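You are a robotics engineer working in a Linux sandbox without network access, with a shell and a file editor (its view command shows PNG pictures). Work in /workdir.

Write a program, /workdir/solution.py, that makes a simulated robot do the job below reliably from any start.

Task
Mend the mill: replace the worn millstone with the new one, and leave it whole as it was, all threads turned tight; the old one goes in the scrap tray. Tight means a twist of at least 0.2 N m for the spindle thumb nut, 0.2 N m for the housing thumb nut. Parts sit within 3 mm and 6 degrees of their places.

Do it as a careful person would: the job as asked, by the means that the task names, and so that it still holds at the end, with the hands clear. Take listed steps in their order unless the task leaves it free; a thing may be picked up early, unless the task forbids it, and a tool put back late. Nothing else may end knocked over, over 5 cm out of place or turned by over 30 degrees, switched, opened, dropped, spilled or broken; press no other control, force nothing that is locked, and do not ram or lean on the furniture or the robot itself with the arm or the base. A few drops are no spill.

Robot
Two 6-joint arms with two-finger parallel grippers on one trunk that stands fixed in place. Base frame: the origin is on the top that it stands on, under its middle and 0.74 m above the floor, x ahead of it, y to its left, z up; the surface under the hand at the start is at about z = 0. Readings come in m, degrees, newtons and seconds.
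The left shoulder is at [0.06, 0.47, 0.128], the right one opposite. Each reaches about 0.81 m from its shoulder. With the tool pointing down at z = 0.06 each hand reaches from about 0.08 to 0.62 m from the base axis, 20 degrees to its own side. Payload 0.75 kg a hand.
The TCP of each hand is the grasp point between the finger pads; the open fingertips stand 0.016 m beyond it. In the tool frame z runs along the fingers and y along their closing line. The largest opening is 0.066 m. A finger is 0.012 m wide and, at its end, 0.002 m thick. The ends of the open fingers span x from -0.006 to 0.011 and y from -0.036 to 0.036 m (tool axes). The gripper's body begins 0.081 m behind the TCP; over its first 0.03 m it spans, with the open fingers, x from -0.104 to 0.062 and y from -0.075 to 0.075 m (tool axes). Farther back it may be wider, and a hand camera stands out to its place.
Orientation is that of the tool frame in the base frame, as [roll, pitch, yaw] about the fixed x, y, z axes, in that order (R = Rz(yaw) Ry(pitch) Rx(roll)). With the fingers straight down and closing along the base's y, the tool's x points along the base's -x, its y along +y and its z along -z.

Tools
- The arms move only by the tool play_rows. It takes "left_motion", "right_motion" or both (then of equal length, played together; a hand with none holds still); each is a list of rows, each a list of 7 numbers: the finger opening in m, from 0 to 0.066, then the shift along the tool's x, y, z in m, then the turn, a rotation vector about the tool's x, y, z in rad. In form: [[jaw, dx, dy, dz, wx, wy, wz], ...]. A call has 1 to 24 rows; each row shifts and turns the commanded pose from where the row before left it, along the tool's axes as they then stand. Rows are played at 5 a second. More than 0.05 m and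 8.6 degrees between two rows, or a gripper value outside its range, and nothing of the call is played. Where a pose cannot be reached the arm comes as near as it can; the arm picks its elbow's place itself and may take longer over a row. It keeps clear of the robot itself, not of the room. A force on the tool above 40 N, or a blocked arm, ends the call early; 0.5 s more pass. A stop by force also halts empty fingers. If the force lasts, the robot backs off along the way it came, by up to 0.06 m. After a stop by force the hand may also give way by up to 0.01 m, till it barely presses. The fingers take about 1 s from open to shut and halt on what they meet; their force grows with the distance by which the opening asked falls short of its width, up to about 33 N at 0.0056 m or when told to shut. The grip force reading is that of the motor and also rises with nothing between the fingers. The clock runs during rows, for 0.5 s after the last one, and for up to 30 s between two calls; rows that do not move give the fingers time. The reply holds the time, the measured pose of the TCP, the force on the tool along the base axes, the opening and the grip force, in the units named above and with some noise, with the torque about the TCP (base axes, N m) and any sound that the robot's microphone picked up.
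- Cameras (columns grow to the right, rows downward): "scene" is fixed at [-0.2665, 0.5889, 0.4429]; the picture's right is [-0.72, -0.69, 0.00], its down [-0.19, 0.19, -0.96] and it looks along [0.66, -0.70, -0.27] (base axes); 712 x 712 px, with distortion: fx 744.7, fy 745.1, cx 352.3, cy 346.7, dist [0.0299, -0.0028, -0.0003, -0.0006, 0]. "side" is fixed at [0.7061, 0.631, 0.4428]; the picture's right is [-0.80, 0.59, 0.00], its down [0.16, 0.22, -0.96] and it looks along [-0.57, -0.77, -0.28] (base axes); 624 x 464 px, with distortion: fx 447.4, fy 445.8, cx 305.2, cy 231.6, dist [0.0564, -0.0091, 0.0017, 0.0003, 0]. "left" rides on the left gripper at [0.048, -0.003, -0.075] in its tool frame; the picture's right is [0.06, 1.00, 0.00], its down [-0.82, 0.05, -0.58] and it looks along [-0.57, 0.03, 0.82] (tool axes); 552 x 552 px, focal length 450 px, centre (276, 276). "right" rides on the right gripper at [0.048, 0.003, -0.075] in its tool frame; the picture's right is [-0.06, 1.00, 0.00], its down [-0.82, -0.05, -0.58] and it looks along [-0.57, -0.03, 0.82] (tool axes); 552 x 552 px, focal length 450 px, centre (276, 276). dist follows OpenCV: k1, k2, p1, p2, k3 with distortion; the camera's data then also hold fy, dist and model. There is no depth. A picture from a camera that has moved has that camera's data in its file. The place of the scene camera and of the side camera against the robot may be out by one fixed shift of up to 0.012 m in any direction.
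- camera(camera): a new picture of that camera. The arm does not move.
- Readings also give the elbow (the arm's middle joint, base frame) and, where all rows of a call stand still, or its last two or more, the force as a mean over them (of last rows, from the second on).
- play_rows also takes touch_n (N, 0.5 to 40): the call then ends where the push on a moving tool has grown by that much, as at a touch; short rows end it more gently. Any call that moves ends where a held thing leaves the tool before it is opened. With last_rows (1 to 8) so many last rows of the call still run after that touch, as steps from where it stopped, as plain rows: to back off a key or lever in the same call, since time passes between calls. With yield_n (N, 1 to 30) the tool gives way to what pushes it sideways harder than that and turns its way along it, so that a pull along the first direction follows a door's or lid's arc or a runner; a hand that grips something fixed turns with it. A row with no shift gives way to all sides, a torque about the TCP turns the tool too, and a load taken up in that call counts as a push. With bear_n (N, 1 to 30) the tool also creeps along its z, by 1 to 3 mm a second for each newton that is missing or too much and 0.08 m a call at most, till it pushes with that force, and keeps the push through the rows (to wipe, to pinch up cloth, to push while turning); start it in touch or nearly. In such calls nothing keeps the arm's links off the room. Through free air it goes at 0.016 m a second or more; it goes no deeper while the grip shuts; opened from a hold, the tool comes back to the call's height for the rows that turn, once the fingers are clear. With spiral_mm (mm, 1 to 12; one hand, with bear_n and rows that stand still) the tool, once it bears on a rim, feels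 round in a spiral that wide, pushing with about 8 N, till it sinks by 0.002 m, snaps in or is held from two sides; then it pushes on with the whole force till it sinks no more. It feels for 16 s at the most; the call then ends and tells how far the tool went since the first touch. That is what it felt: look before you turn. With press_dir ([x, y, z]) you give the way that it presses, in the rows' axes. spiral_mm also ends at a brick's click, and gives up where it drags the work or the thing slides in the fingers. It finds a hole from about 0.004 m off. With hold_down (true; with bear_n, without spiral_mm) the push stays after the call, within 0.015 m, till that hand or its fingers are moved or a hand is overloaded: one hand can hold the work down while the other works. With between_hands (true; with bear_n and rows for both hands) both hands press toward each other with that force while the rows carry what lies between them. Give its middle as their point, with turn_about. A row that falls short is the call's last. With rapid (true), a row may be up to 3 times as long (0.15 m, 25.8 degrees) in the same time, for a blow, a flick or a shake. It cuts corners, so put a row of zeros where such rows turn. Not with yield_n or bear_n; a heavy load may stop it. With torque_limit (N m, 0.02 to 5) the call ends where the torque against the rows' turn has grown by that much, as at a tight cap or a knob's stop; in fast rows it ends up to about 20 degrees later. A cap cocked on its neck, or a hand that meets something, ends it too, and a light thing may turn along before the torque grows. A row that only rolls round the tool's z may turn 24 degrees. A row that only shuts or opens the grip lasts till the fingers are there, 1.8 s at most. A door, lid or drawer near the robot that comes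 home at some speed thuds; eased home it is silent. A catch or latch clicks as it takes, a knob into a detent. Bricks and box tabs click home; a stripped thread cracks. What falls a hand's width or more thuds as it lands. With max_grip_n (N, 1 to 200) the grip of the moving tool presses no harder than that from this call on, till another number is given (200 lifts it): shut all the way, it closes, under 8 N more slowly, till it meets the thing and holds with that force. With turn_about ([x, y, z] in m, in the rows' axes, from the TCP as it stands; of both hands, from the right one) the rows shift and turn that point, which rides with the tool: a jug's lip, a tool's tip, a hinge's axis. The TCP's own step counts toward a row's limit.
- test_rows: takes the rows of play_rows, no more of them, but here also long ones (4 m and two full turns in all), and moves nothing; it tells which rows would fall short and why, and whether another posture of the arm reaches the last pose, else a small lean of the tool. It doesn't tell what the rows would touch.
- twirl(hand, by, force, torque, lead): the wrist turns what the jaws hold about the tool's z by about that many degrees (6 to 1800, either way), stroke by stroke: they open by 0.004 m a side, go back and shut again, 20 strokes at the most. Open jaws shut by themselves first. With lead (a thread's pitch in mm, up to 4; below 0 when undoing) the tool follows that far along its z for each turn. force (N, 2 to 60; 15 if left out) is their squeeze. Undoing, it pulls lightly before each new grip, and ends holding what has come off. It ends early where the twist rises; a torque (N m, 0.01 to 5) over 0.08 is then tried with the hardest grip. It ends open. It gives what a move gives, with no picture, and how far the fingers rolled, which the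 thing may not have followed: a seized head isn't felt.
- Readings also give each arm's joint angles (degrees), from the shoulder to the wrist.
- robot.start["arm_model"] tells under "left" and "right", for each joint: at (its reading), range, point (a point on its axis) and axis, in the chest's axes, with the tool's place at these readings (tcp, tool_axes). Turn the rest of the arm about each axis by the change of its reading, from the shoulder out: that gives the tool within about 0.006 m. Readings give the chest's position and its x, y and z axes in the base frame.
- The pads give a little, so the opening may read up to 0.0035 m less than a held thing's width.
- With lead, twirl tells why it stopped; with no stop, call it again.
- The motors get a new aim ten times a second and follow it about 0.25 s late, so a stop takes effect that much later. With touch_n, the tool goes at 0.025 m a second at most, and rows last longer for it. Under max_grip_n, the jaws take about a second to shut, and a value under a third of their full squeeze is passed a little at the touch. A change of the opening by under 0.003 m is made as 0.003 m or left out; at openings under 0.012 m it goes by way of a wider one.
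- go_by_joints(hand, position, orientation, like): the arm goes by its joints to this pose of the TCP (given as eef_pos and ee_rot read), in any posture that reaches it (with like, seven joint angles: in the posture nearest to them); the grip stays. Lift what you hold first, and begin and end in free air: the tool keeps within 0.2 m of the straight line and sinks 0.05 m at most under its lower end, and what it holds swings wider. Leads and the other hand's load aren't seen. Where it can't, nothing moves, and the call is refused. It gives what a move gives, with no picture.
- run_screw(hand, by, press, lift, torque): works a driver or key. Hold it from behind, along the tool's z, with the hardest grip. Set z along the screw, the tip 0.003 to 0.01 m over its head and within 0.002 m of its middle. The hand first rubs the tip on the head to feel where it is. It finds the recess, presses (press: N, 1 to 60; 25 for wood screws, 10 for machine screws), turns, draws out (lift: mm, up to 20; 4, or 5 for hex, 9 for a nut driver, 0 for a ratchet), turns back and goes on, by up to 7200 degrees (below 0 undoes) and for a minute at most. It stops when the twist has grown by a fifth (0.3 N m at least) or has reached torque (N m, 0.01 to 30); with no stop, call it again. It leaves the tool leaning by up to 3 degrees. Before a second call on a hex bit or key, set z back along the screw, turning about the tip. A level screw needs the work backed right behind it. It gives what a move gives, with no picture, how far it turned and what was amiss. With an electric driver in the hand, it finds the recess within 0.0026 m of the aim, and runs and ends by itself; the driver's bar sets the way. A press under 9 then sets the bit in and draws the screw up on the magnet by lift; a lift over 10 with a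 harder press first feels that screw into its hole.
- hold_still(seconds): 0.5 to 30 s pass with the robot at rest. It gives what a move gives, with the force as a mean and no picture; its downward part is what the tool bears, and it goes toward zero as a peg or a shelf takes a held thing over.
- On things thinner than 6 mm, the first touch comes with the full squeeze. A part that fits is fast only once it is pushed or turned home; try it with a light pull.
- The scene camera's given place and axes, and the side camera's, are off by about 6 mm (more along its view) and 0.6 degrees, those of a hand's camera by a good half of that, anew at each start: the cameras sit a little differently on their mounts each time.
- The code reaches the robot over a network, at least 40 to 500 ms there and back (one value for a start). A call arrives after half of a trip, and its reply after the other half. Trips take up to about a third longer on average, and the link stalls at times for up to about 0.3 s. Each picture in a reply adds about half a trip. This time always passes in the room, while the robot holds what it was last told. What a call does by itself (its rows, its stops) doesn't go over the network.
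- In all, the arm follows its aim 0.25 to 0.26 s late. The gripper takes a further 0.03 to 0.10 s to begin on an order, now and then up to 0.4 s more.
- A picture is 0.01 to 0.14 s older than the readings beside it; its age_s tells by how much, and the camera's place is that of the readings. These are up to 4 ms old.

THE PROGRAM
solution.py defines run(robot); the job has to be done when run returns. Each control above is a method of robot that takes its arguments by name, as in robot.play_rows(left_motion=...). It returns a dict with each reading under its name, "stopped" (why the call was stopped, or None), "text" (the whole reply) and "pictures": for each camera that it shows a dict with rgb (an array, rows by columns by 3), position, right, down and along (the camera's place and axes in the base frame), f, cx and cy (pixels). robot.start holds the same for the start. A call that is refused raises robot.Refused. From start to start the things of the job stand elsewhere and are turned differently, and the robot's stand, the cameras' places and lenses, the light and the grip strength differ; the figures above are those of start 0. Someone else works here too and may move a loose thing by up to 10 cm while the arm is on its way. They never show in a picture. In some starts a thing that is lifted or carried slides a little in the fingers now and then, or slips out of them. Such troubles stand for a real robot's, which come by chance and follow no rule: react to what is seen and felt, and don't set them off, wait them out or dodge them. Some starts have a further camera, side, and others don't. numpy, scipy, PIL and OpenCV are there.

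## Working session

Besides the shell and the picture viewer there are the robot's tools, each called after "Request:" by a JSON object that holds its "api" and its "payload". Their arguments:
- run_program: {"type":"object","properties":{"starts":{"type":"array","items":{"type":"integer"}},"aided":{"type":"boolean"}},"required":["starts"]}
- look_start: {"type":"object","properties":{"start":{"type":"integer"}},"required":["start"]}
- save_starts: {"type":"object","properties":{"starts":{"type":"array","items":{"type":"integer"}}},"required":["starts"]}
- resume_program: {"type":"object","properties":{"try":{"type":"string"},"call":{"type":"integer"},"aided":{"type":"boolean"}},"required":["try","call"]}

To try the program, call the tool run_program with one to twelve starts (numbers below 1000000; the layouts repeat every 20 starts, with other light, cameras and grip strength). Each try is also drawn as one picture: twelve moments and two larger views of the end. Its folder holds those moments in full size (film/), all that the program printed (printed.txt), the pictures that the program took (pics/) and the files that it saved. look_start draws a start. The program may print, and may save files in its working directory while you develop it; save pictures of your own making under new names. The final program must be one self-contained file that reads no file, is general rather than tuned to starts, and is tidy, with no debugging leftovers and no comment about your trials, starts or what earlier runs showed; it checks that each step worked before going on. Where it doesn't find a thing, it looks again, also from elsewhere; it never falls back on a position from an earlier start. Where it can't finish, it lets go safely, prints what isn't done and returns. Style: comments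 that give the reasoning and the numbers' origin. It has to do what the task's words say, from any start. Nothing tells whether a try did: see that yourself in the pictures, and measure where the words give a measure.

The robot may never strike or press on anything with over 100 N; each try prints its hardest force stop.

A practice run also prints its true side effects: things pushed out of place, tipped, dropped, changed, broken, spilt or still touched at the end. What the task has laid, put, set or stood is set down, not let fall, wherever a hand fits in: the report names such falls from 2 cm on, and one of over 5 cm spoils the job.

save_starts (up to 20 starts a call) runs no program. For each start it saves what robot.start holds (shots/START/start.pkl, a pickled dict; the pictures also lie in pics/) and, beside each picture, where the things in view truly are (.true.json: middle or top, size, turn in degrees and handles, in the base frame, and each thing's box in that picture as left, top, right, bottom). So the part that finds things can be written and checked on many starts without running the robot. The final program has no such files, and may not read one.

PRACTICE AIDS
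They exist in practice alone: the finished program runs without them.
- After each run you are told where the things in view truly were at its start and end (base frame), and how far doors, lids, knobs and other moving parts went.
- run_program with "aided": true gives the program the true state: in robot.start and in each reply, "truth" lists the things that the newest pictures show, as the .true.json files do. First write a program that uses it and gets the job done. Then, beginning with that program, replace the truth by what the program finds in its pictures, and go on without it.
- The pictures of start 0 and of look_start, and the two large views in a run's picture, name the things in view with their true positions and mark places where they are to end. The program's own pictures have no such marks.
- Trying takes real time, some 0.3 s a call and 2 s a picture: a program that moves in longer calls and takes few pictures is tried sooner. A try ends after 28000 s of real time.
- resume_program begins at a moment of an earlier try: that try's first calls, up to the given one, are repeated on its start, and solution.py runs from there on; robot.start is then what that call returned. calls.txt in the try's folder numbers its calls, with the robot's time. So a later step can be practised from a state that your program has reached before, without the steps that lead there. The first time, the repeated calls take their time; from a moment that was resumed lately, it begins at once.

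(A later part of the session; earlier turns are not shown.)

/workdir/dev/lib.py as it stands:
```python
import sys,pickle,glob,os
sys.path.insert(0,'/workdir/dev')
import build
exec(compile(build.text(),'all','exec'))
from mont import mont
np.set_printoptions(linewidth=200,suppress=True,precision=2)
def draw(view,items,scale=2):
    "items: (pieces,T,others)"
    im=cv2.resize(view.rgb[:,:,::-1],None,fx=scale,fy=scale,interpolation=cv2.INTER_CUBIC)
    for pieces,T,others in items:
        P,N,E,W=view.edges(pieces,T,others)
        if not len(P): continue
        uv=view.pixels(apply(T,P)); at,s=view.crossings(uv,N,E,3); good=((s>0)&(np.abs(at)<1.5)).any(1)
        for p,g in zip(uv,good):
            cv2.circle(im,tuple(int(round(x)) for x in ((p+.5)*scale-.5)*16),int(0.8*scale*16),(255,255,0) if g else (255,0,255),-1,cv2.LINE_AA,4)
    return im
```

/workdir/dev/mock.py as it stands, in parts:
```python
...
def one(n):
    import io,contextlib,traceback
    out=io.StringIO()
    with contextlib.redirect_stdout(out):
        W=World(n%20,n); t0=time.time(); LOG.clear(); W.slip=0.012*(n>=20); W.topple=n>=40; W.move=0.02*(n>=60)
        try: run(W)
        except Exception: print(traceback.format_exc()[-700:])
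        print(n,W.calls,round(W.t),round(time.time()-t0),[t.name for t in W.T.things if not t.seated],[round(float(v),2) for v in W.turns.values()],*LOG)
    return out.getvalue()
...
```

```bash
cd /workdir/dev && export OMP_NUM_THREADS=1 && sed -i 's/W.slip=0.012\*(n>=20)/W.slip=0.025*(n>=20)/' mock.py && time timeout 575 python3 mock.py 60 61 62 63 64 65 66 67 68 69 70 71 72 73 74 75 | grep -v "slipped out\|not where it was\|close 0.0\|close -1.7\|^$" | cut -c1-900
```

```text
Trouble: no hand can get at the right housing nut.
Not done: put on the right housing nut; put on the left housing nut; put on the funnel
60 739 1175 35 ['funnel', 'left housing nut', 'right housing nut', 'worn stone', 'scrap tray'] [0.0, 0.0, 6.02] funnel@0.10,0.38 left hous@-0.03,0.39 right hou@0.13,-0.39 housing@-0.00,0.19/-90 spindle n@-0.05,0.32 [worn stone r 0 17] <slip new stone [-0.14  0.04] 0.0> <moved housing [-0.05  0.22]> <slip right housing nut [-0.01 -0.16] 1.6> [right housing nut none True] [right housing nut none False] worn ston@0.12,-0.39 [right housing nut none True] [right housing nut none False] worn ston@0.12,-0.39 [right housing nut none True] [right housing nut none False] worn ston@0.12,-0.39 [right housing nut none True] [right housing nut none False] worn ston@0.12,-0.39 [right housing nut none True] [right housing nut none False] worn ston@0.12,-0.39 [right housing nut none True] [right housing nut none False] worn ston@0.12,-0.39 <slip worn stone [ 0.04 -0.37] 0.2> [right housing nut none True]
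The mill is mended.
61 474 903 26 ['worn stone', 'scrap tray'] [6.02, 6.02, 6.02] <moved new stone [-0.04  0.2 ]> <moved new stone [-0.09  0.23]> funnel@0.10,0.38 left hous@-0.03,0.39 right hou@0.13,-0.39 <slip right housing nut [ 0.12 -0.34] 1.6> housing@0.05,0.19/45 <slip housing [0.06 0.15] 0.2> <moved housing [-0.02  0.19]> <moved left housing nut [-0.09  0.37]> spindle n@-0.02,0.39 [worn stone r 0 17] [housing none True] [housing l -101 11] housing@-0.00,0.19/90 [housing l -25 0] [right housing nut none True] [right housing nut r 12 44] right hou@0.13,-0.39~5
run
  File "all", line 1460, in attempt
  File "all", line 1433, in put_on
  File "all", line 1164, in take
  File "all", line 1175, in pick
  File "all", line 1035, in travel
  File "all", line 670, in go
  File "all", line 639, in play
  File "/workdir/dev/mock.py", line 26, in play_rows
    assert np.abs(gap(a.chain.forward(q)[0],a.cmd)).max()<1e-3 and (q>a.chain.limits[:,0]).all() and (q<a.chain.limits[:,1]).all(),('reach',np.degrees(q),a.pose[:3,3])
           ^^^^^^^^^^^^^^^^^^^^^^^^^^^^^^^^^^^^^^^^^^^^^^^^^^^^^^^^^^^^^^^^^^^^^^^^^^^^^^^^^^^^^^^^^^^^^^^^^^^^^^^^^^^^^^^^^^^^^^^
AssertionError: ('reach', array([ 24.73,  55.44,  38.03,   1.16, 126.66,   1.74]), array([0.15, 0.31, 0.08]))
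62 356 691 20 ['funnel', 'left housing nut', 'worn stone', 'scrap tray'] [0.0, 6.02, 6.02] [funnel r -50 0] funnel@-0.04,-0.38 left hous@0.13,0.39 right hou@0.13,-0.39 housing@-0.09,-0.21/0 spindle n@0.07,-0.35 [new stone l 0 17] <slip left housing nut [0.1  0.33] 1.0> [left housing nut none True] [left housing nut l 2 40]
   close -5.3 right [-0.05 -0.19  0.04] None
Trouble: the fingers did not get hold of the spindle nut.
   close -5.3 right [-0.05 -0.19  0.04] None
   close -5.3 right [-0.05 -0.19  0.04] None
Trouble: the fingers did not get hold of the spindle nut.
   close -5.3 right [-0.05 -0.19  0.04] None
Trouble: the fingers did not get hold of the spindle nut.
Trouble: the fingers did not get hold of the spindle nut.
Trouble: the fingers did not get hold of the spindle nut.
Not done: put on the spindle nut; put on the housing; put on the right housing nut; put on the left housing nut; put on the funnel
63 453 823 29 ['funnel', 'left housing nut', 'right housing nut', 'housing', 'spindle nut', 'worn stone', 'scrap tray'] [0.0, 0.0, 0.0] [funnel r -50 0] funnel@-0.04,-0.38 <slip funnel [-0.02 -0.25] 0.2> <moved new stone [-0.08  0.33]> <moved new stone [-0.17  0.31]> <moved new stone [-0.15  0.37]> left hous@0.13,0.39 right hou@0.13,-0.39 housing@-0.03,-0.39/90 spindle n@-0.11,-0.20 <slip spindle nut [-0.06 -0.19] 1.6> [new stone l 0 17] [spindle nut none True] [spindle nut r -53 45] <moved housing [ 0.   -0.43]> [spindle nut none True] [spindle nut r -53 45] <moved housing [ 0.01 -0.49]> <moved spindle nut [-0.08 -0.1 ]> [spindle nut none True] [spindle nut r 115 45] spindle n@-0.11,-0.18~93 [spindle nut none True] [spindle nut r 50 45] spindle n@-0.11,-0.18~93 [spindle nut none True] [spindle nut r 50 45] spindle n@-0.11,-0.18~93 [spindle nut none True] [spindle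 nut r 50 45] spindle n@
Trouble: no hand can get at the spindle nut.
Trouble: no hand can get at the spindle nut.
Trouble: no hand can get at the spindle nut.
Trouble: no hand can get at the spindle nut.
Not done: put on the spindle nut; put on the housing; put on the right housing nut; put on the left housing nut; put on the funnel
64 735 1105 42 ['funnel', 'left housing nut', 'right housing nut', 'housing', 'spindle nut', 'worn stone', 'scrap tray'] [0.0, 0.0, 0.0] [funnel r -50 0] funnel@-0.04,-0.38 left hous@0.13,0.39 <slip left housing nut [0.07 0.18] 1.6> right hou@0.13,-0.39 housing@-0.09,-0.21/0 spindle n@0.07,-0.35 <slip spindle nut [ 0.03 -0.33] 3.1> <moved new stone [-0.09  0.3 ]> <moved housing [-0.12 -0.25]> <moved funnel [-0.09 -0.34]> [new stone l 0 17] [spindle nut none True] [spindle nut none False] <moved funnel [-0.05 -0.36]> <moved funnel [-0.04 -0.31]> [spindle nut none True] [spindle nut none False] funnel@-0.04,-0.38 [spindle nut none True] [spindle nut none False] funnel@-0.04,-0.38 [spindle nut none True] [spindle nut none False] funnel@-0.04,-0.38 [spindle nut none True] [spindle nut none False] funnel@-0.04,-0.38 [spindle nut none True] [spindle nut none False] funnel@-0.04,-0.38 [spindle 
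Trouble: no hand can get at the spindle nut.
Trouble: no hand can get at the spindle nut.
Not done: put on the spindle nut; put on the housing; put on the right housing nut; put on the left housing nut; put on the funnel
65 609 997 47 ['funnel', 'left housing nut', 'right housing nut', 'housing', 'spindle nut', 'worn stone', 'scrap tray'] [0.0, 0.0, 0.0] [funnel r -50 0] funnel@-0.04,-0.38 <slip funnel [-0.04 -0.36] 0.2> <moved new stone [-0.19  0.2 ]> left hous@0.13,0.39 right hou@0.13,-0.39 housing@-0.09,-0.19/0 <slip housing [-0.11 -0.2 ] 0.0> <moved funnel [-0.11 -0.39]> <moved funnel [-0.2  -0.36]> spindle n@0.06,-0.39 <slip spindle nut [-0.04 -0.38] 1.6> <moved spindle nut [-0.05 -0.32]> <moved spindle nut [-0.06 -0.27]> <moved spindle nut [-0.03 -0.25]> <moved spindle nut [-0.09 -0.29]> [new stone l 0 17] [spindle nut none True] [spindle nut none False] [funnel r -81 11] <moved spindle nut [-0.13 -0.3 ]> <moved funnel [-0.21 -0.42]> <moved funnel [-0.18 -0.49]> [spindle nut none True] [spindle nut r 3 44] <moved housing [-0.06 -0.19]> <moved spindle nut [-0.21 -0.31]> <moved spindle nut [-0.15 -0.
   rammed spindle nut 15 [0.13 0.3  0.07]
   rammed spindle nut 22 [0.13 0.3  0.06]
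   rammed spindle nut 25 [0.13 0.3  0.06]
   rammed spindle nut 23 [0.13 0.3  0.06]
   rammed spindle nut 33 [0.13 0.3  0.05]
   rammed spindle nut 44 [0.13 0.3  0.04]
   rammed spindle nut 50 [0.13 0.3  0.03]
   rammed spindle nut 53 [0.13 0.3  0.03]
   rammed spindle nut 55 [0.13 0.3  0.03]
   rammed spindle nut 36 [0.13 0.3  0.05]
   rammed spindle nut 39 [0.13 0.3  0.04]
   rammed spindle nut 42 [0.13 0.3  0.04]
   rammed spindle nut 45 [0.13 0.3  0.04]
   rammed spindle nut 48 [0.13 0.3  0.04]
   rammed spindle nut 51 [0.13 0.3  0.03]
   rammed spindle nut 54 [0.13 0.3  0.03]
   rammed spindle nut 57 [0.13 0.3  0.03]
   rammed spindle nut 60 [0.13 0.3  0.02]
   rammed spindle nut 63 [0.13 0.3  0.02]
   rammed spindle nut 66 [0.13 0.3  0.02]
   rammed spindle nut 69 [0.13 0.3  0.02]
   rammed spindle nut 71 [0.13 0.3  0.01]
   rammed spindle nut 74 [0.13 0.3  0.01]
   rammed spindle nut 77 [0.13 0.3  0.01]
   rammed spindle nut 80 [0.13 0.3  0.  ]
   rammed spindle nut 83 [0.13 0.3  0.  ]
   rammed spindle nut 86 [ 0.13  0.3  -0.  ]
   rammed spindle nut 89 [ 0.13  0.3  -0.  ]
   rammed spindle nut 92 [ 0.13  0.3  -0.01]
   rammed spindle nut 95 [ 0.13  0.3  -0.01]
   rammed spindle nut 98 [ 0.13  0.3  -0.01]
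   rammed spindle nut 101 [ 0.13  0.3  -0.02]
   rammed spindle nut 104 [ 0.13  0.3  -0.02]
   rammed spindle nut 105 [ 0.13  0.3  -0.02]
   rammed spindle nut 106 [ 0.13  0.3  -0.02]
   rammed spindle nut 107 [ 0.13  0.3  -0.02]
   rammed spindle nut 65 [0.13 0.3  0.02]
   rammed spindle nut 23 [0.13 0.3  0.06]
   rammed spindle nut 13 [0.13 0.3  0.07]
Trouble: the spindle nut met something on its way down.
   rammed spindle nut 33 [0.13 0.3  0.05]
   rammed spindle nut 41 [0.13 0.3  0.04]
   rammed spindle nut 44 [0.13 0.3  0.04]
   rammed spindle nut 42 [0.13 0.3  0.04]
   rammed spindle nut 52 [0.13 0.3  0.03]
   rammed spindle nut 63 [0.13 0.3  0.02]
   rammed spindle nut 69 [0.13 0.3  0.02]
   rammed spindle nut 72 [0.13 0.3  0.01]
   rammed spindle nut 73 [0.13 0.3  0.01]
   rammed spindle nut 55 [0.13 0.3  0.03]
   rammed spindle nut 58 [0.13 0.3  0.03]
   rammed spindle nut 61 [0.13 0.3  0.02]
   rammed spindle nut 64 [0.13 0.3  0.02]
   rammed spindle nut 67 [0.13 0.3  0.02]
   rammed spindle nut 70 [0.13 0.3  0.01]
   rammed spindle nut 72 [0.13 0.3  0.01]
   rammed spindle nut 75 [0.13 0.3  0.01]
   rammed spindle nut 78 [0.13 0.3  0.01]
   rammed spindle nut 81 [0.13 0.3  0.  ]
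   rammed spindle nut 84 [0.13 0.3  0.  ]
   rammed spindle nut 87 [ 0.13  0.3  -0.  ]
   rammed spindle nut 90 [ 0.13  0.3  -0.01]
   rammed spindle nut 93 [ 0.13  0.3  -0.01]
   rammed spindle nut 96 [ 0.13  0.3  -0.01]
   rammed spindle nut 99 [ 0.13  0.3  -0.01]
   rammed spindle nut 102 [ 0.13  0.3  -0.02]
   rammed spindle nut 105 [ 0.13  0.3  -0.02]
   rammed spindle nut 108 [ 0.13  0.3  -0.02]
   rammed spindle nut 110 [ 0.13  0.3  -0.03]
   rammed spindle nut 113 [ 0.13  0.3  -0.03]
   rammed spindle nut 116 [ 0.13  0.3  -0.03]
   rammed spindle nut 119 [ 0.13  0.3  -0.03]
   rammed spindle nut 122 [ 0.13  0.3  -0.04]
   rammed spindle nut 124 [ 0.13  0.3  -0.04]
   rammed spindle nut 125 [ 0.13  0.3  -0.04]
   rammed spindle nut 125 [ 0.13  0.3  -0.04]
   rammed spindle nut 84 [0.13 0.3  0.  ]
   rammed spindle nut 42 [0.13 0.3  0.04]
   rammed spindle nut 32 [0.13 0.3  0.05]
   rammed spindle nut 26 [0.13 0.3  0.06]
   rammed spindle nut 23 [0.13 0.3  0.06]
   rammed spindle nut 22 [0.13 0.3  0.06]
Trouble: the spindle nut met something on its way down.
   rammed spindle nut 52 [0.13 0.3  0.03]
   rammed spindle nut 59 [0.13 0.3  0.03]
   rammed spindle nut 62 [0.13 0.3  0.02]
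   rammed spindle nut 60 [0.13 0.3  0.02]
   rammed spindle nut 71 [0.13 0.3  0.01]
   rammed spindle nut 81 [0.13 0.3  0.  ]
   rammed spindle nut 87 [ 0.13  0.3  -0.  ]
   rammed spindle nut 90 [ 0.13  0.3  -0.01]
   rammed spindle nut 92 [ 0.13  0.3  -0.01]
   rammed spindle nut 73 [0.13 0.3  0.01]
   rammed spindle nut 76 [0.13 0.3  0.01]
   rammed spindle nut 79 [0.13 0.3  0.01]
   rammed spindle nut 82 [0.13 0.3  0.  ]
   rammed spindle nut 85 [ 0.13  0.3  -0.  ]
   rammed spindle nut 88 [ 0.13  0.3  -0.  ]
   rammed spindle nut 91 [ 0.13  0.3  -0.01]
   rammed spindle nut 94 [ 0.13  0.3  -0.01]
   rammed spindle nut 97 [ 0.13  0.3  -0.01]
   rammed spindle nut 100 [ 0.13  0.3  -0.02]
   rammed spindle nut 103 [ 0.13  0.3  -0.02]
   rammed spindle nut 106 [ 0.13  0.3  -0.02]
   rammed spindle nut 109 [ 0.13  0.3  -0.02]
   rammed spindle nut 111 [ 0.13  0.3  -0.03]
   rammed spindle nut 114 [ 0.13  0.3  -0.03]
   rammed spindle nut 117 [ 0.13  0.3  -0.03]
   rammed spindle nut 120 [ 0.13  0.3  -0.04]
   rammed spindle nut 123 [ 0.13  0.3  -0.04]
   rammed spindle nut 126 [ 0.13  0.3  -0.04]
   rammed spindle nut 129 [ 0.13  0.3  -0.04]
   rammed spindle nut 132 [ 0.13  0.3  -0.05]
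   rammed spindle nut 135 [ 0.13  0.3  -0.05]
   rammed spindle nut 138 [ 0.13  0.3  -0.05]
   rammed spindle nut 141 [ 0.13  0.3  -0.06]
   rammed spindle nut 142 [ 0.13  0.3  -0.06]
   rammed spindle nut 143 [ 0.13  0.3  -0.06]
   rammed spindle nut 144 [ 0.13  0.3  -0.06]
   rammed spindle nut 102 [ 0.13  0.3  -0.02]
   rammed spindle nut 61 [0.13 0.3  0.02]
   rammed spindle nut 51 [0.13 0.3  0.03]
   rammed spindle nut 45 [0.13 0.3  0.04]
   rammed spindle nut 42 [0.13 0.3  0.04]
   rammed spindle nut 41 [0.13 0.3  0.04]
Trouble: the spindle nut met something on its way down.
   rammed spindle nut 71 [0.13 0.3  0.01]
   rammed spindle nut 78 [0.13 0.3  0.01]
   rammed spindle nut 81 [0.13 0.3  0.  ]
   rammed spindle nut 79 [0.13 0.3  0.01]
   rammed spindle nut 89 [ 0.13  0.3  -0.  ]
   rammed spindle nut 100 [ 0.13  0.3  -0.02]
   rammed spindle nut 106 [ 0.13  0.3  -0.02]
   rammed spindle nut 109 [ 0.13  0.3  -0.02]
   rammed spindle nut 110 [ 0.13  0.3  -0.03]
   rammed spindle nut 92 [ 0.13  0.3  -0.01]
   rammed spindle nut 95 [ 0.13  0.3  -0.01]
   rammed spindle nut 98 [ 0.13  0.3  -0.01]
   rammed spindle nut 101 [ 0.13  0.3  -0.02]
   rammed spindle nut 104 [ 0.13  0.3  -0.02]
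   rammed spindle nut 107 [ 0.13  0.3  -0.02]
   rammed spindle nut 110 [ 0.13  0.3  -0.03]
   rammed spindle nut 112 [ 0.13  0.3  -0.03]
   rammed spindle nut 115 [ 0.13  0.3  -0.03]
   rammed spindle nut 118 [ 0.13  0.3  -0.03]
   rammed spindle nut 121 [ 0.13  0.3  -0.04]
   rammed spindle nut 124 [ 0.13  0.3  -0.04]
   rammed spindle nut 127 [ 0.13  0.3  -0.04]
   rammed spindle nut 130 [ 0.13  0.3  -0.05]
   rammed spindle nut 133 [ 0.13  0.3  -0.05]
   rammed spindle nut 136 [ 0.13  0.3  -0.05]
   rammed spindle nut 139 [ 0.13  0.3  -0.05]
   rammed spindle nut 142 [ 0.13  0.3  -0.06]
   rammed spindle nut 145 [ 0.13  0.3  -0.06]
   rammed spindle nut 148 [ 0.13  0.3  -0.06]
   rammed spindle nut 150 [ 0.13  0.3  -0.07]
   rammed spindle nut 153 [ 0.13  0.3  -0.07]
   rammed spindle nut 156 [ 0.13  0.3  -0.07]
   rammed spindle nut 159 [ 0.13  0.3  -0.07]
   rammed spindle nut 161 [ 0.13  0.3  -0.08]
   rammed spindle nut 162 [ 0.13  0.3  -0.08]
   rammed spindle nut 162 [ 0.13  0.3  -0.08]
   rammed spindle nut 121 [ 0.13  0.3  -0.04]
   rammed spindle nut 79 [0.13 0.3  0.01]
   rammed spindle nut 69 [0.13 0.3  0.02]
   rammed spindle nut 63 [0.13 0.3  0.02]
   rammed spindle nut 60 [0.13 0.3  0.02]
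   rammed spindle nut 59 [0.13 0.3  0.03]
Trouble: the spindle nut met something on its way down.
   rammed spindle nut 89 [ 0.13  0.3  -0.  ]
   rammed spindle nut 96 [ 0.13  0.3  -0.01]
   rammed spindle nut 99 [ 0.13  0.3  -0.01]
   rammed spindle nut 97 [ 0.13  0.3  -0.01]
   rammed spindle nut 108 [ 0.13  0.3  -0.02]
   rammed spindle nut 118 [ 0.13  0.3  -0.03]
   rammed spindle nut 124 [ 0.13  0.3  -0.04]
   rammed spindle nut 127 [ 0.13  0.3  -0.04]
   rammed spindle nut 129 [ 0.13  0.3  -0.04]
   rammed spindle nut 111 [ 0.13  0.3  -0.03]
   rammed spindle nut 113 [ 0.13  0.3  -0.03]
   rammed spindle nut 116 [ 0.13  0.3  -0.03]
   rammed spindle nut 119 [ 0.13  0.3  -0.03]
   rammed spindle nut 122 [ 0.13  0.3  -0.04]
   rammed spindle nut 125 [ 0.13  0.3  -0.04]
   rammed spindle nut 128 [ 0.13  0.3  -0.04]
   rammed spindle nut 131 [ 0.13  0.3  -0.05]
   rammed spindle nut 134 [ 0.13  0.3  -0.05]
   rammed spindle nut 137 [ 0.13  0.3  -0.05]
   rammed spindle nut 140 [ 0.13  0.3  -0.06]
   rammed spindle nut 143 [ 0.13  0.3  -0.06]
   rammed spindle nut 146 [ 0.13  0.3  -0.06]
   rammed spindle nut 149 [ 0.13  0.3  -0.06]
< truncated lines 232-890 >
...0.09 -0.21 -0.09]
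   rammed housing 176 [-0.09 -0.21 -0.09]
   rammed housing 179 [-0.09 -0.21 -0.09]
   rammed housing 182 [-0.09 -0.21 -0.1 ]
   rammed housing 185 [-0.09 -0.21 -0.1 ]
   rammed housing 188 [-0.09 -0.21 -0.1 ]
   rammed housing 191 [-0.09 -0.21 -0.1 ]
   rammed housing 194 [-0.09 -0.21 -0.11]
   rammed housing 196 [-0.09 -0.21 -0.11]
   rammed housing 199 [-0.09 -0.21 -0.11]
   rammed housing 202 [-0.09 -0.21 -0.12]
   rammed housing 205 [-0.09 -0.21 -0.12]
   rammed housing 208 [-0.09 -0.21 -0.12]
   rammed housing 211 [-0.09 -0.21 -0.12]
   rammed housing 214 [-0.09 -0.21 -0.13]
   rammed housing 217 [-0.09 -0.21 -0.13]
   rammed housing 219 [-0.09 -0.21 -0.13]
   rammed housing 222 [-0.09 -0.21 -0.14]
   rammed housing 225 [-0.09 -0.21 -0.14]
   rammed housing 228 [-0.09 -0.21 -0.14]
   rammed housing 230 [-0.09 -0.21 -0.14]
   rammed housing 231 [-0.09 -0.21 -0.14]
   rammed housing 231 [-0.09 -0.21 -0.15]
   rammed housing 189 [-0.09 -0.21 -0.1 ]
   rammed housing 146 [-0.09 -0.21 -0.06]
   rammed housing 136 [-0.09 -0.21 -0.05]
   rammed housing 130 [-0.09 -0.21 -0.04]
   rammed housing 127 [-0.09 -0.21 -0.04]
   rammed housing 126 [-0.09 -0.21 -0.04]
Trouble: the housing met something on its way down.
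   rammed housing 157 [-0.09 -0.21 -0.07]
   rammed housing 165 [-0.09 -0.21 -0.08]
   rammed housing 168 [-0.09 -0.21 -0.08]
   rammed housing 165 [-0.09 -0.21 -0.08]
   rammed housing 176 [-0.09 -0.21 -0.09]
   rammed housing 187 [-0.09 -0.21 -0.1 ]
   rammed housing 194 [-0.09 -0.21 -0.11]
   rammed housing 197 [-0.09 -0.21 -0.11]
   rammed housing 198 [-0.09 -0.21 -0.11]
   rammed housing 179 [-0.09 -0.21 -0.09]
   rammed housing 182 [-0.09 -0.21 -0.1 ]
   rammed housing 185 [-0.09 -0.21 -0.1 ]
   rammed housing 188 [-0.09 -0.21 -0.1 ]
   rammed housing 191 [-0.09 -0.21 -0.1 ]
   rammed housing 193 [-0.09 -0.21 -0.11]
   rammed housing 196 [-0.09 -0.21 -0.11]
   rammed housing 199 [-0.09 -0.21 -0.11]
   rammed housing 202 [-0.09 -0.21 -0.12]
   rammed housing 205 [-0.09 -0.21 -0.12]
   rammed housing 208 [-0.09 -0.21 -0.12]
   rammed housing 211 [-0.09 -0.21 -0.12]
   rammed housing 214 [-0.09 -0.21 -0.13]
   rammed housing 217 [-0.09 -0.21 -0.13]
   rammed housing 219 [-0.09 -0.21 -0.13]
   rammed housing 222 [-0.09 -0.21 -0.14]
   rammed housing 225 [-0.09 -0.21 -0.14]
   rammed housing 228 [-0.09 -0.21 -0.14]
   rammed housing 231 [-0.09 -0.21 -0.14]
   rammed housing 234 [-0.09 -0.21 -0.15]
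   rammed housing 237 [-0.09 -0.21 -0.15]
   rammed housing 240 [-0.09 -0.21 -0.15]
   rammed housing 242 [-0.09 -0.21 -0.16]
   rammed housing 245 [-0.09 -0.21 -0.16]
   rammed housing 248 [-0.09 -0.21 -0.16]
   rammed housing 250 [-0.09 -0.21 -0.16]
   rammed housing 251 [-0.09 -0.21 -0.16]
   rammed housing 251 [-0.09 -0.21 -0.17]
   rammed housing 209 [-0.09 -0.21 -0.12]
   rammed housing 166 [-0.09 -0.21 -0.08]
   rammed housing 156 [-0.09 -0.21 -0.07]
   rammed housing 150 [-0.09 -0.21 -0.06]
   rammed housing 147 [-0.09 -0.21 -0.06]
   rammed housing 146 [-0.09 -0.21 -0.06]
Trouble: the housing met something on its way down.
   rammed housing 177 [-0.09 -0.21 -0.09]
   rammed housing 185 [-0.09 -0.21 -0.1 ]
   rammed housing 188 [-0.09 -0.21 -0.1 ]
   rammed housing 185 [-0.09 -0.21 -0.1 ]
   rammed housing 196 [-0.09 -0.21 -0.11]
   rammed housing 207 [-0.09 -0.21 -0.12]
   rammed housing 214 [-0.09 -0.21 -0.13]
   rammed housing 217 [-0.09 -0.21 -0.13]
   rammed housing 218 [-0.09 -0.21 -0.13]
   rammed housing 199 [-0.09 -0.21 -0.11]
   rammed housing 202 [-0.09 -0.21 -0.12]
   rammed housing 205 [-0.09 -0.21 -0.12]
   rammed housing 208 [-0.09 -0.21 -0.12]
   rammed housing 211 [-0.09 -0.21 -0.12]
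   rammed housing 214 [-0.09 -0.21 -0.13]
   rammed housing 216 [-0.09 -0.21 -0.13]
   rammed housing 219 [-0.09 -0.21 -0.13]
   rammed housing 222 [-0.09 -0.21 -0.14]
   rammed housing 225 [-0.09 -0.21 -0.14]
   rammed housing 228 [-0.09 -0.21 -0.14]
   rammed housing 231 [-0.09 -0.21 -0.14]
   rammed housing 234 [-0.09 -0.21 -0.15]
   rammed housing 237 [-0.09 -0.21 -0.15]
   rammed housing 240 [-0.09 -0.21 -0.15]
   rammed housing 242 [-0.09 -0.21 -0.16]
   rammed housing 245 [-0.09 -0.21 -0.16]
   rammed housing 248 [-0.09 -0.21 -0.16]
   rammed housing 251 [-0.09 -0.21 -0.17]
   rammed housing 254 [-0.09 -0.21 -0.17]
   rammed housing 257 [-0.09 -0.21 -0.17]
   rammed housing 260 [-0.09 -0.21 -0.17]
   rammed housing 263 [-0.09 -0.21 -0.18]
   rammed housing 266 [-0.09 -0.21 -0.18]
   rammed housing 268 [-0.09 -0.21 -0.18]
   rammed housing 270 [-0.09 -0.21 -0.18]
   rammed housing 271 [-0.09 -0.21 -0.18]
   rammed housing 271 [-0.09 -0.21 -0.19]
   rammed housing 229 [-0.09 -0.21 -0.14]
   rammed housing 186 [-0.09 -0.21 -0.1 ]
   rammed housing 176 [-0.09 -0.21 -0.09]
   rammed housing 170 [-0.09 -0.21 -0.08]
   rammed housing 167 [-0.09 -0.21 -0.08]
   rammed housing 166 [-0.09 -0.21 -0.08]
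Trouble: the housing met something on its way down.
   rammed housing 197 [-0.09 -0.21 -0.11]
   rammed housing 205 [-0.09 -0.21 -0.12]
   rammed housing 208 [-0.09 -0.21 -0.12]
   rammed housing 206 [-0.09 -0.21 -0.12]
   rammed housing 217 [-0.09 -0.21 -0.13]
   rammed housing 228 [-0.09 -0.21 -0.14]
   rammed housing 234 [-0.09 -0.21 -0.15]
   rammed housing 237 [-0.09 -0.21 -0.15]
   rammed housing 239 [-0.09 -0.21 -0.15]
   rammed housing 219 [-0.09 -0.21 -0.13]
   rammed housing 222 [-0.09 -0.21 -0.14]
   rammed housing 225 [-0.09 -0.21 -0.14]
   rammed housing 228 [-0.09 -0.21 -0.14]
   rammed housing 231 [-0.09 -0.21 -0.14]
   rammed housing 234 [-0.09 -0.21 -0.15]
   rammed housing 237 [-0.09 -0.21 -0.15]
   rammed housing 239 [-0.09 -0.21 -0.15]
   rammed housing 242 [-0.09 -0.21 -0.16]
   rammed housing 245 [-0.09 -0.21 -0.16]
   rammed housing 248 [-0.09 -0.21 -0.16]
   rammed housing 251 [-0.09 -0.21 -0.17]
   rammed housing 254 [-0.09 -0.21 -0.17]
   rammed housing 257 [-0.09 -0.21 -0.17]
   rammed housing 260 [-0.09 -0.21 -0.17]
   rammed housing 263 [-0.09 -0.21 -0.18]
   rammed housing 265 [-0.09 -0.21 -0.18]
   rammed housing 268 [-0.09 -0.21 -0.18]
   rammed housing 271 [-0.09 -0.21 -0.19]
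   rammed housing 274 [-0.09 -0.21 -0.19]
   rammed housing 277 [-0.09 -0.21 -0.19]
   rammed housing 280 [-0.09 -0.21 -0.19]
   rammed housing 283 [-0.09 -0.21 -0.2 ]
   rammed housing 286 [-0.09 -0.21 -0.2 ]
   rammed housing 289 [-0.09 -0.21 -0.2 ]
   rammed housing 290 [-0.09 -0.21 -0.2 ]
   rammed housing 291 [-0.09 -0.21 -0.21]
   rammed housing 291 [-0.09 -0.21 -0.21]
   rammed housing 249 [-0.09 -0.21 -0.16]
   rammed housing 206 [-0.09 -0.21 -0.12]
   rammed housing 196 [-0.09 -0.21 -0.11]
   rammed housing 190 [-0.09 -0.21 -0.1 ]
   rammed housing 188 [-0.09 -0.21 -0.1 ]
   rammed housing 186 [-0.09 -0.21 -0.1 ]
Trouble: the housing met something on its way down.
   rammed housing 218 [-0.09 -0.21 -0.13]
   rammed housing 225 [-0.09 -0.21 -0.14]
   rammed housing 228 [-0.09 -0.21 -0.14]
   rammed housing 226 [-0.09 -0.21 -0.14]
   rammed housing 237 [-0.09 -0.21 -0.15]
   rammed housing 248 [-0.09 -0.21 -0.16]
   rammed housing 254 [-0.09 -0.21 -0.17]
   rammed housing 257 [-0.09 -0.21 -0.17]
   rammed housing 259 [-0.09 -0.21 -0.17]
   rammed housing 239 [-0.09 -0.21 -0.15]
   rammed housing 242 [-0.09 -0.21 -0.16]
   rammed housing 245 [-0.09 -0.21 -0.16]
   rammed housing 248 [-0.09 -0.21 -0.16]
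   rammed housing 251 [-0.09 -0.21 -0.16]
   rammed housing 254 [-0.09 -0.21 -0.17]
   rammed housing 257 [-0.09 -0.21 -0.17]
   rammed housing 260 [-0.09 -0.21 -0.17]
   rammed housing 263 [-0.09 -0.21 -0.18]
   rammed housing 265 [-0.09 -0.21 -0.18]
   rammed housing 268 [-0.09 -0.21 -0.18]
   rammed housing 271 [-0.09 -0.21 -0.19]
   rammed housing 274 [-0.09 -0.21 -0.19]
   rammed housing 277 [-0.09 -0.21 -0.19]
   rammed housing 280 [-0.09 -0.21 -0.19]
   rammed housing 283 [-0.09 -0.21 -0.2 ]
   rammed housing 286 [-0.09 -0.21 -0.2 ]
   rammed housing 288 [-0.09 -0.21 -0.2 ]
   rammed housing 291 [-0.09 -0.21 -0.21]
   rammed housing 294 [-0.09 -0.21 -0.21]
   rammed housing 297 [-0.09 -0.21 -0.21]
   rammed housing 300 [-0.09 -0.21 -0.21]
   rammed housing 303 [-0.09 -0.21 -0.22]
   rammed housing 306 [-0.09 -0.21 -0.22]
   rammed housing 309 [-0.09 -0.21 -0.22]
   rammed housing 310 [-0.09 -0.21 -0.22]
   rammed housing 311 [-0.09 -0.21 -0.23]
   rammed housing 312 [-0.09 -0.21 -0.23]
   rammed housing 269 [-0.09 -0.21 -0.18]
   rammed housing 227 [-0.09 -0.21 -0.14]
   rammed housing 217 [-0.09 -0.21 -0.13]
   rammed housing 211 [-0.09 -0.21 -0.12]
   rammed housing 208 [-0.09 -0.21 -0.12]
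   rammed housing 207 [-0.09 -0.21 -0.12]
Trouble: the housing met something on its way down.
   rammed housing 238 [-0.09 -0.21 -0.15]
   rammed housing 245 [-0.09 -0.21 -0.16]
   rammed housing 248 [-0.09 -0.21 -0.16]
   rammed housing 246 [-0.09 -0.21 -0.16]
   rammed housing 257 [-0.09 -0.21 -0.17]
   rammed housing 268 [-0.09 -0.21 -0.18]
   rammed housing 274 [-0.09 -0.21 -0.19]
   rammed housing 278 [-0.09 -0.21 -0.19]
   rammed housing 279 [-0.09 -0.21 -0.19]
   rammed housing 260 [-0.09 -0.21 -0.17]
   rammed housing 263 [-0.09 -0.21 -0.18]
   rammed housing 266 [-0.09 -0.21 -0.18]
   rammed housing 269 [-0.09 -0.21 -0.18]
   rammed housing 272 [-0.09 -0.21 -0.19]
   rammed housing 275 [-0.09 -0.21 -0.19]
   rammed housing 278 [-0.09 -0.21 -0.19]
   rammed housing 281 [-0.09 -0.21 -0.19]
   rammed housing 284 [-0.09 -0.21 -0.2 ]
   rammed housing 287 [-0.09 -0.21 -0.2 ]
   rammed housing 290 [-0.09 -0.21 -0.2 ]
   rammed housing 293 [-0.09 -0.21 -0.21]
   rammed housing 296 [-0.09 -0.21 -0.21]
   rammed housing 299 [-0.09 -0.21 -0.21]
   rammed housing 302 [-0.09 -0.21 -0.22]
   rammed housing 305 [-0.09 -0.21 -0.22]
   rammed housing 308 [-0.09 -0.21 -0.22]
   rammed housing 311 [-0.09 -0.21 -0.22]
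   rammed housing 314 [-0.09 -0.21 -0.23]
   rammed housing 317 [-0.09 -0.21 -0.23]
   rammed housing 320 [-0.09 -0.21 -0.23]
   rammed housing 323 [-0.09 -0.21 -0.24]
   rammed housing 326 [-0.09 -0.21 -0.24]
   rammed housing 329 [-0.09 -0.21 -0.24]
   rammed housing 330 [-0.09 -0.21 -0.24]
   rammed housing 331 [-0.09 -0.21 -0.25]
   rammed housing 332 [-0.09 -0.21 -0.25]
   rammed housing 289 [-0.09 -0.21 -0.2 ]
   rammed housing 247 [-0.09 -0.21 -0.16]
   rammed housing 237 [-0.09 -0.21 -0.15]
   rammed housing 231 [-0.09 -0.21 -0.14]
   rammed housing 228 [-0.09 -0.21 -0.14]
   rammed housing 227 [-0.09 -0.21 -0.14]
Trouble: the housing met something on its way down.
Not done: take off the housing; take off the spindle nut; put the worn stone in the scrap tray; put on the new stone; put on the spindle nut; put on the housing; put on the right housing nut; put on the left housing nut; put on the funnel; take the hands clear
73 208 423 24 ['funnel', 'left housing nut', 'right housing nut', 'housing', 'new stone', 'scrap tray'] [0.0, 0.0, 6.0] <moved new stone [-0.07  0.31]> [funnel r -50 0] funnel@-0.04,-0.38 <moved funnel [-0.09 -0.38]> left hous@0.13,0.39 right hou@0.13,-0.39 <slip right housing nut [ 0.15 -0.42] 3.1> <moved new stone [0.01 0.29]> <moved funnel [-0.   -0.38]> <moved funnel [-0.06 -0.33]> housing@-0.09,-0.21/0 housing@-0.09,-0.21/0 housing@-0.09,-0.21/0 housing@-0.09,-0.21/0 housing@-0.09,-0.21/0 housing@-0.09,-0.21/0 housing@-0.09,-0.21/0 housing@-0.09,-0.21/0 housing@-0.09,-0.21/0 housing@-0.09,-0.21/0 housing@-0.09,-0.21/0 housing@-0.09,-0.21/0
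Trouble: no hand can get at the spindle nut.
Trouble: no hand can get at the spindle nut.
run
  File "all", line 1460, in attempt
  File "all", line 1433, in put_on
  File "all", line 1164, in take
  File "all", line 1175, in pick
  File "all", line 1035, in travel
  File "all", line 670, in go
  File "all", line 639, in play
  File "/workdir/dev/mock.py", line 26, in play_rows
    assert np.abs(gap(a.chain.forward(q)[0],a.cmd)).max()<1e-3 and (q>a.chain.limits[:,0]).all() and (q<a.chain.limits[:,1]).all(),('reach',np.degrees(q),a.pose[:3,3])
           ^^^^^^^^^^^^^^^^^^^^^^^^^^^^^^^^^^^^^^^^^^^^^^^^^^^^^^^^^^^^^^^^^^^^^^^^^^^^^^^^^^^^^^^^^^^^^^^^^^^^^^^^^^^^^^^^^^^^^^^
AssertionError: ('reach', array([  2.22,  56.63,  37.53,   0.  , 129.24,  -0.04]), array([0.19, 0.39, 0.08]))
74 574 925 33 ['funnel', 'left housing nut', 'right housing nut', 'housing', 'spindle nut', 'worn stone', 'scrap tray'] [0.0, 0.0, 0.0] <moved new stone [-0.    0.25]> funnel@0.10,0.38 <slip funnel [0.06 0.36] 0.5> <moved new stone [-0.04  0.22]> left hous@0.13,0.31 right hou@0.13,-0.39 housing@0.11,0.16/0 spindle n@-0.09,0.25 [worn stone r 0 17] <slip spindle nut [-0.1   0.28] 3.1> [spindle nut none True] [spindle nut none False] [funnel l -3 26] funnel@0.04,0.38 <slip funnel [0.06 0.4 ] 0.0> [spindle nut none True] [spindle nut none False] funnel@0.04,0.38 [spindle nut none True] [spindle nut none False] funnel@0.04,0.38 [spindle nut none True] [spindle nut none False] funnel@0.04,0.38 [spindle nut none True] [spindle nut none False] funnel@0.04,0.38 [spindle nut none True] [spindle nut none False] funnel@0.04,0.38 [spindle nut none True] [spindle nut none False] funnel@0.04,0.38 [spin
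   close -6.1 right [ 0.09 -0.44  0.06] None
   close -9.5 right [ 0.09 -0.44  0.05] None
   close -11.1 right [ 0.09 -0.44  0.05] None
   close -11.8 right [ 0.09 -0.43  0.05] None
   close -13.5 right [ 0.1  -0.43  0.05] None
   close -14.3 right [ 0.1  -0.43  0.05] None
   close -14.6 right [ 0.1  -0.43  0.05] None
   close -16.2 right [ 0.1  -0.43  0.04] None
   close -17.9 right [ 0.1  -0.43  0.04] None
   close -19.5 right [ 0.1  -0.43  0.04] None
   close -21.1 right [ 0.1  -0.42  0.04] None
   close -22.7 right [ 0.1  -0.42  0.04] None
   close -23.8 right [ 0.1  -0.42  0.04] None
   close -23.9 right [ 0.1  -0.42  0.03] None
   close -23.9 right [ 0.1  -0.42  0.03] None
   close -23.9 right [ 0.1  -0.42  0.03] None
Trouble: no hand can get at the spindle nut.
Trouble: no hand can get at the spindle nut.
Not done: put on the spindle nut; put on the housing; put on the right housing nut; put on the left housing nut; put on the funnel
75 580 948 46 ['funnel', 'left housing nut', 'right housing nut', 'housing', 'spindle nut', 'worn stone', 'scrap tray'] [0.0, 0.0, 0.0] [funnel r -50 0] funnel@-0.04,-0.38 <slip funnel [-0.09 -0.4 ] 0.2> <moved new stone [-0.17  0.2 ]> left hous@0.13,0.39 right hou@0.13,-0.39 housing@-0.09,-0.21/0 spindle n@0.05,-0.39 [new stone l 25 17] <slip spindle nut [ 0.1 -0.4] 1.0> <moved funnel [-0.03 -0.41]> <moved funnel [-0.01 -0.48]> [spindle nut none True] [spindle nut r -112 49] spindle n@0.05,-0.39 <slip spindle nut [-0.08  0.07] 1.0> <moved housing [-0.09 -0.25]> <moved housing [-0.06 -0.19]> [spindle nut none True] [spindle nut none False] housing@-0.09,-0.21/0 [spindle nut none True] [spindle nut none False] housing@-0.09,-0.21/0 [spindle nut none True] [spindle nut none False] housing@-0.09,-0.21/0 [spindle nut none True] [spindle nut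 none False] housing@-0.09,-0.21/0 [spindle nut none
real	4m31.357s
user	8m8.620s
sys	0m21.132s
```

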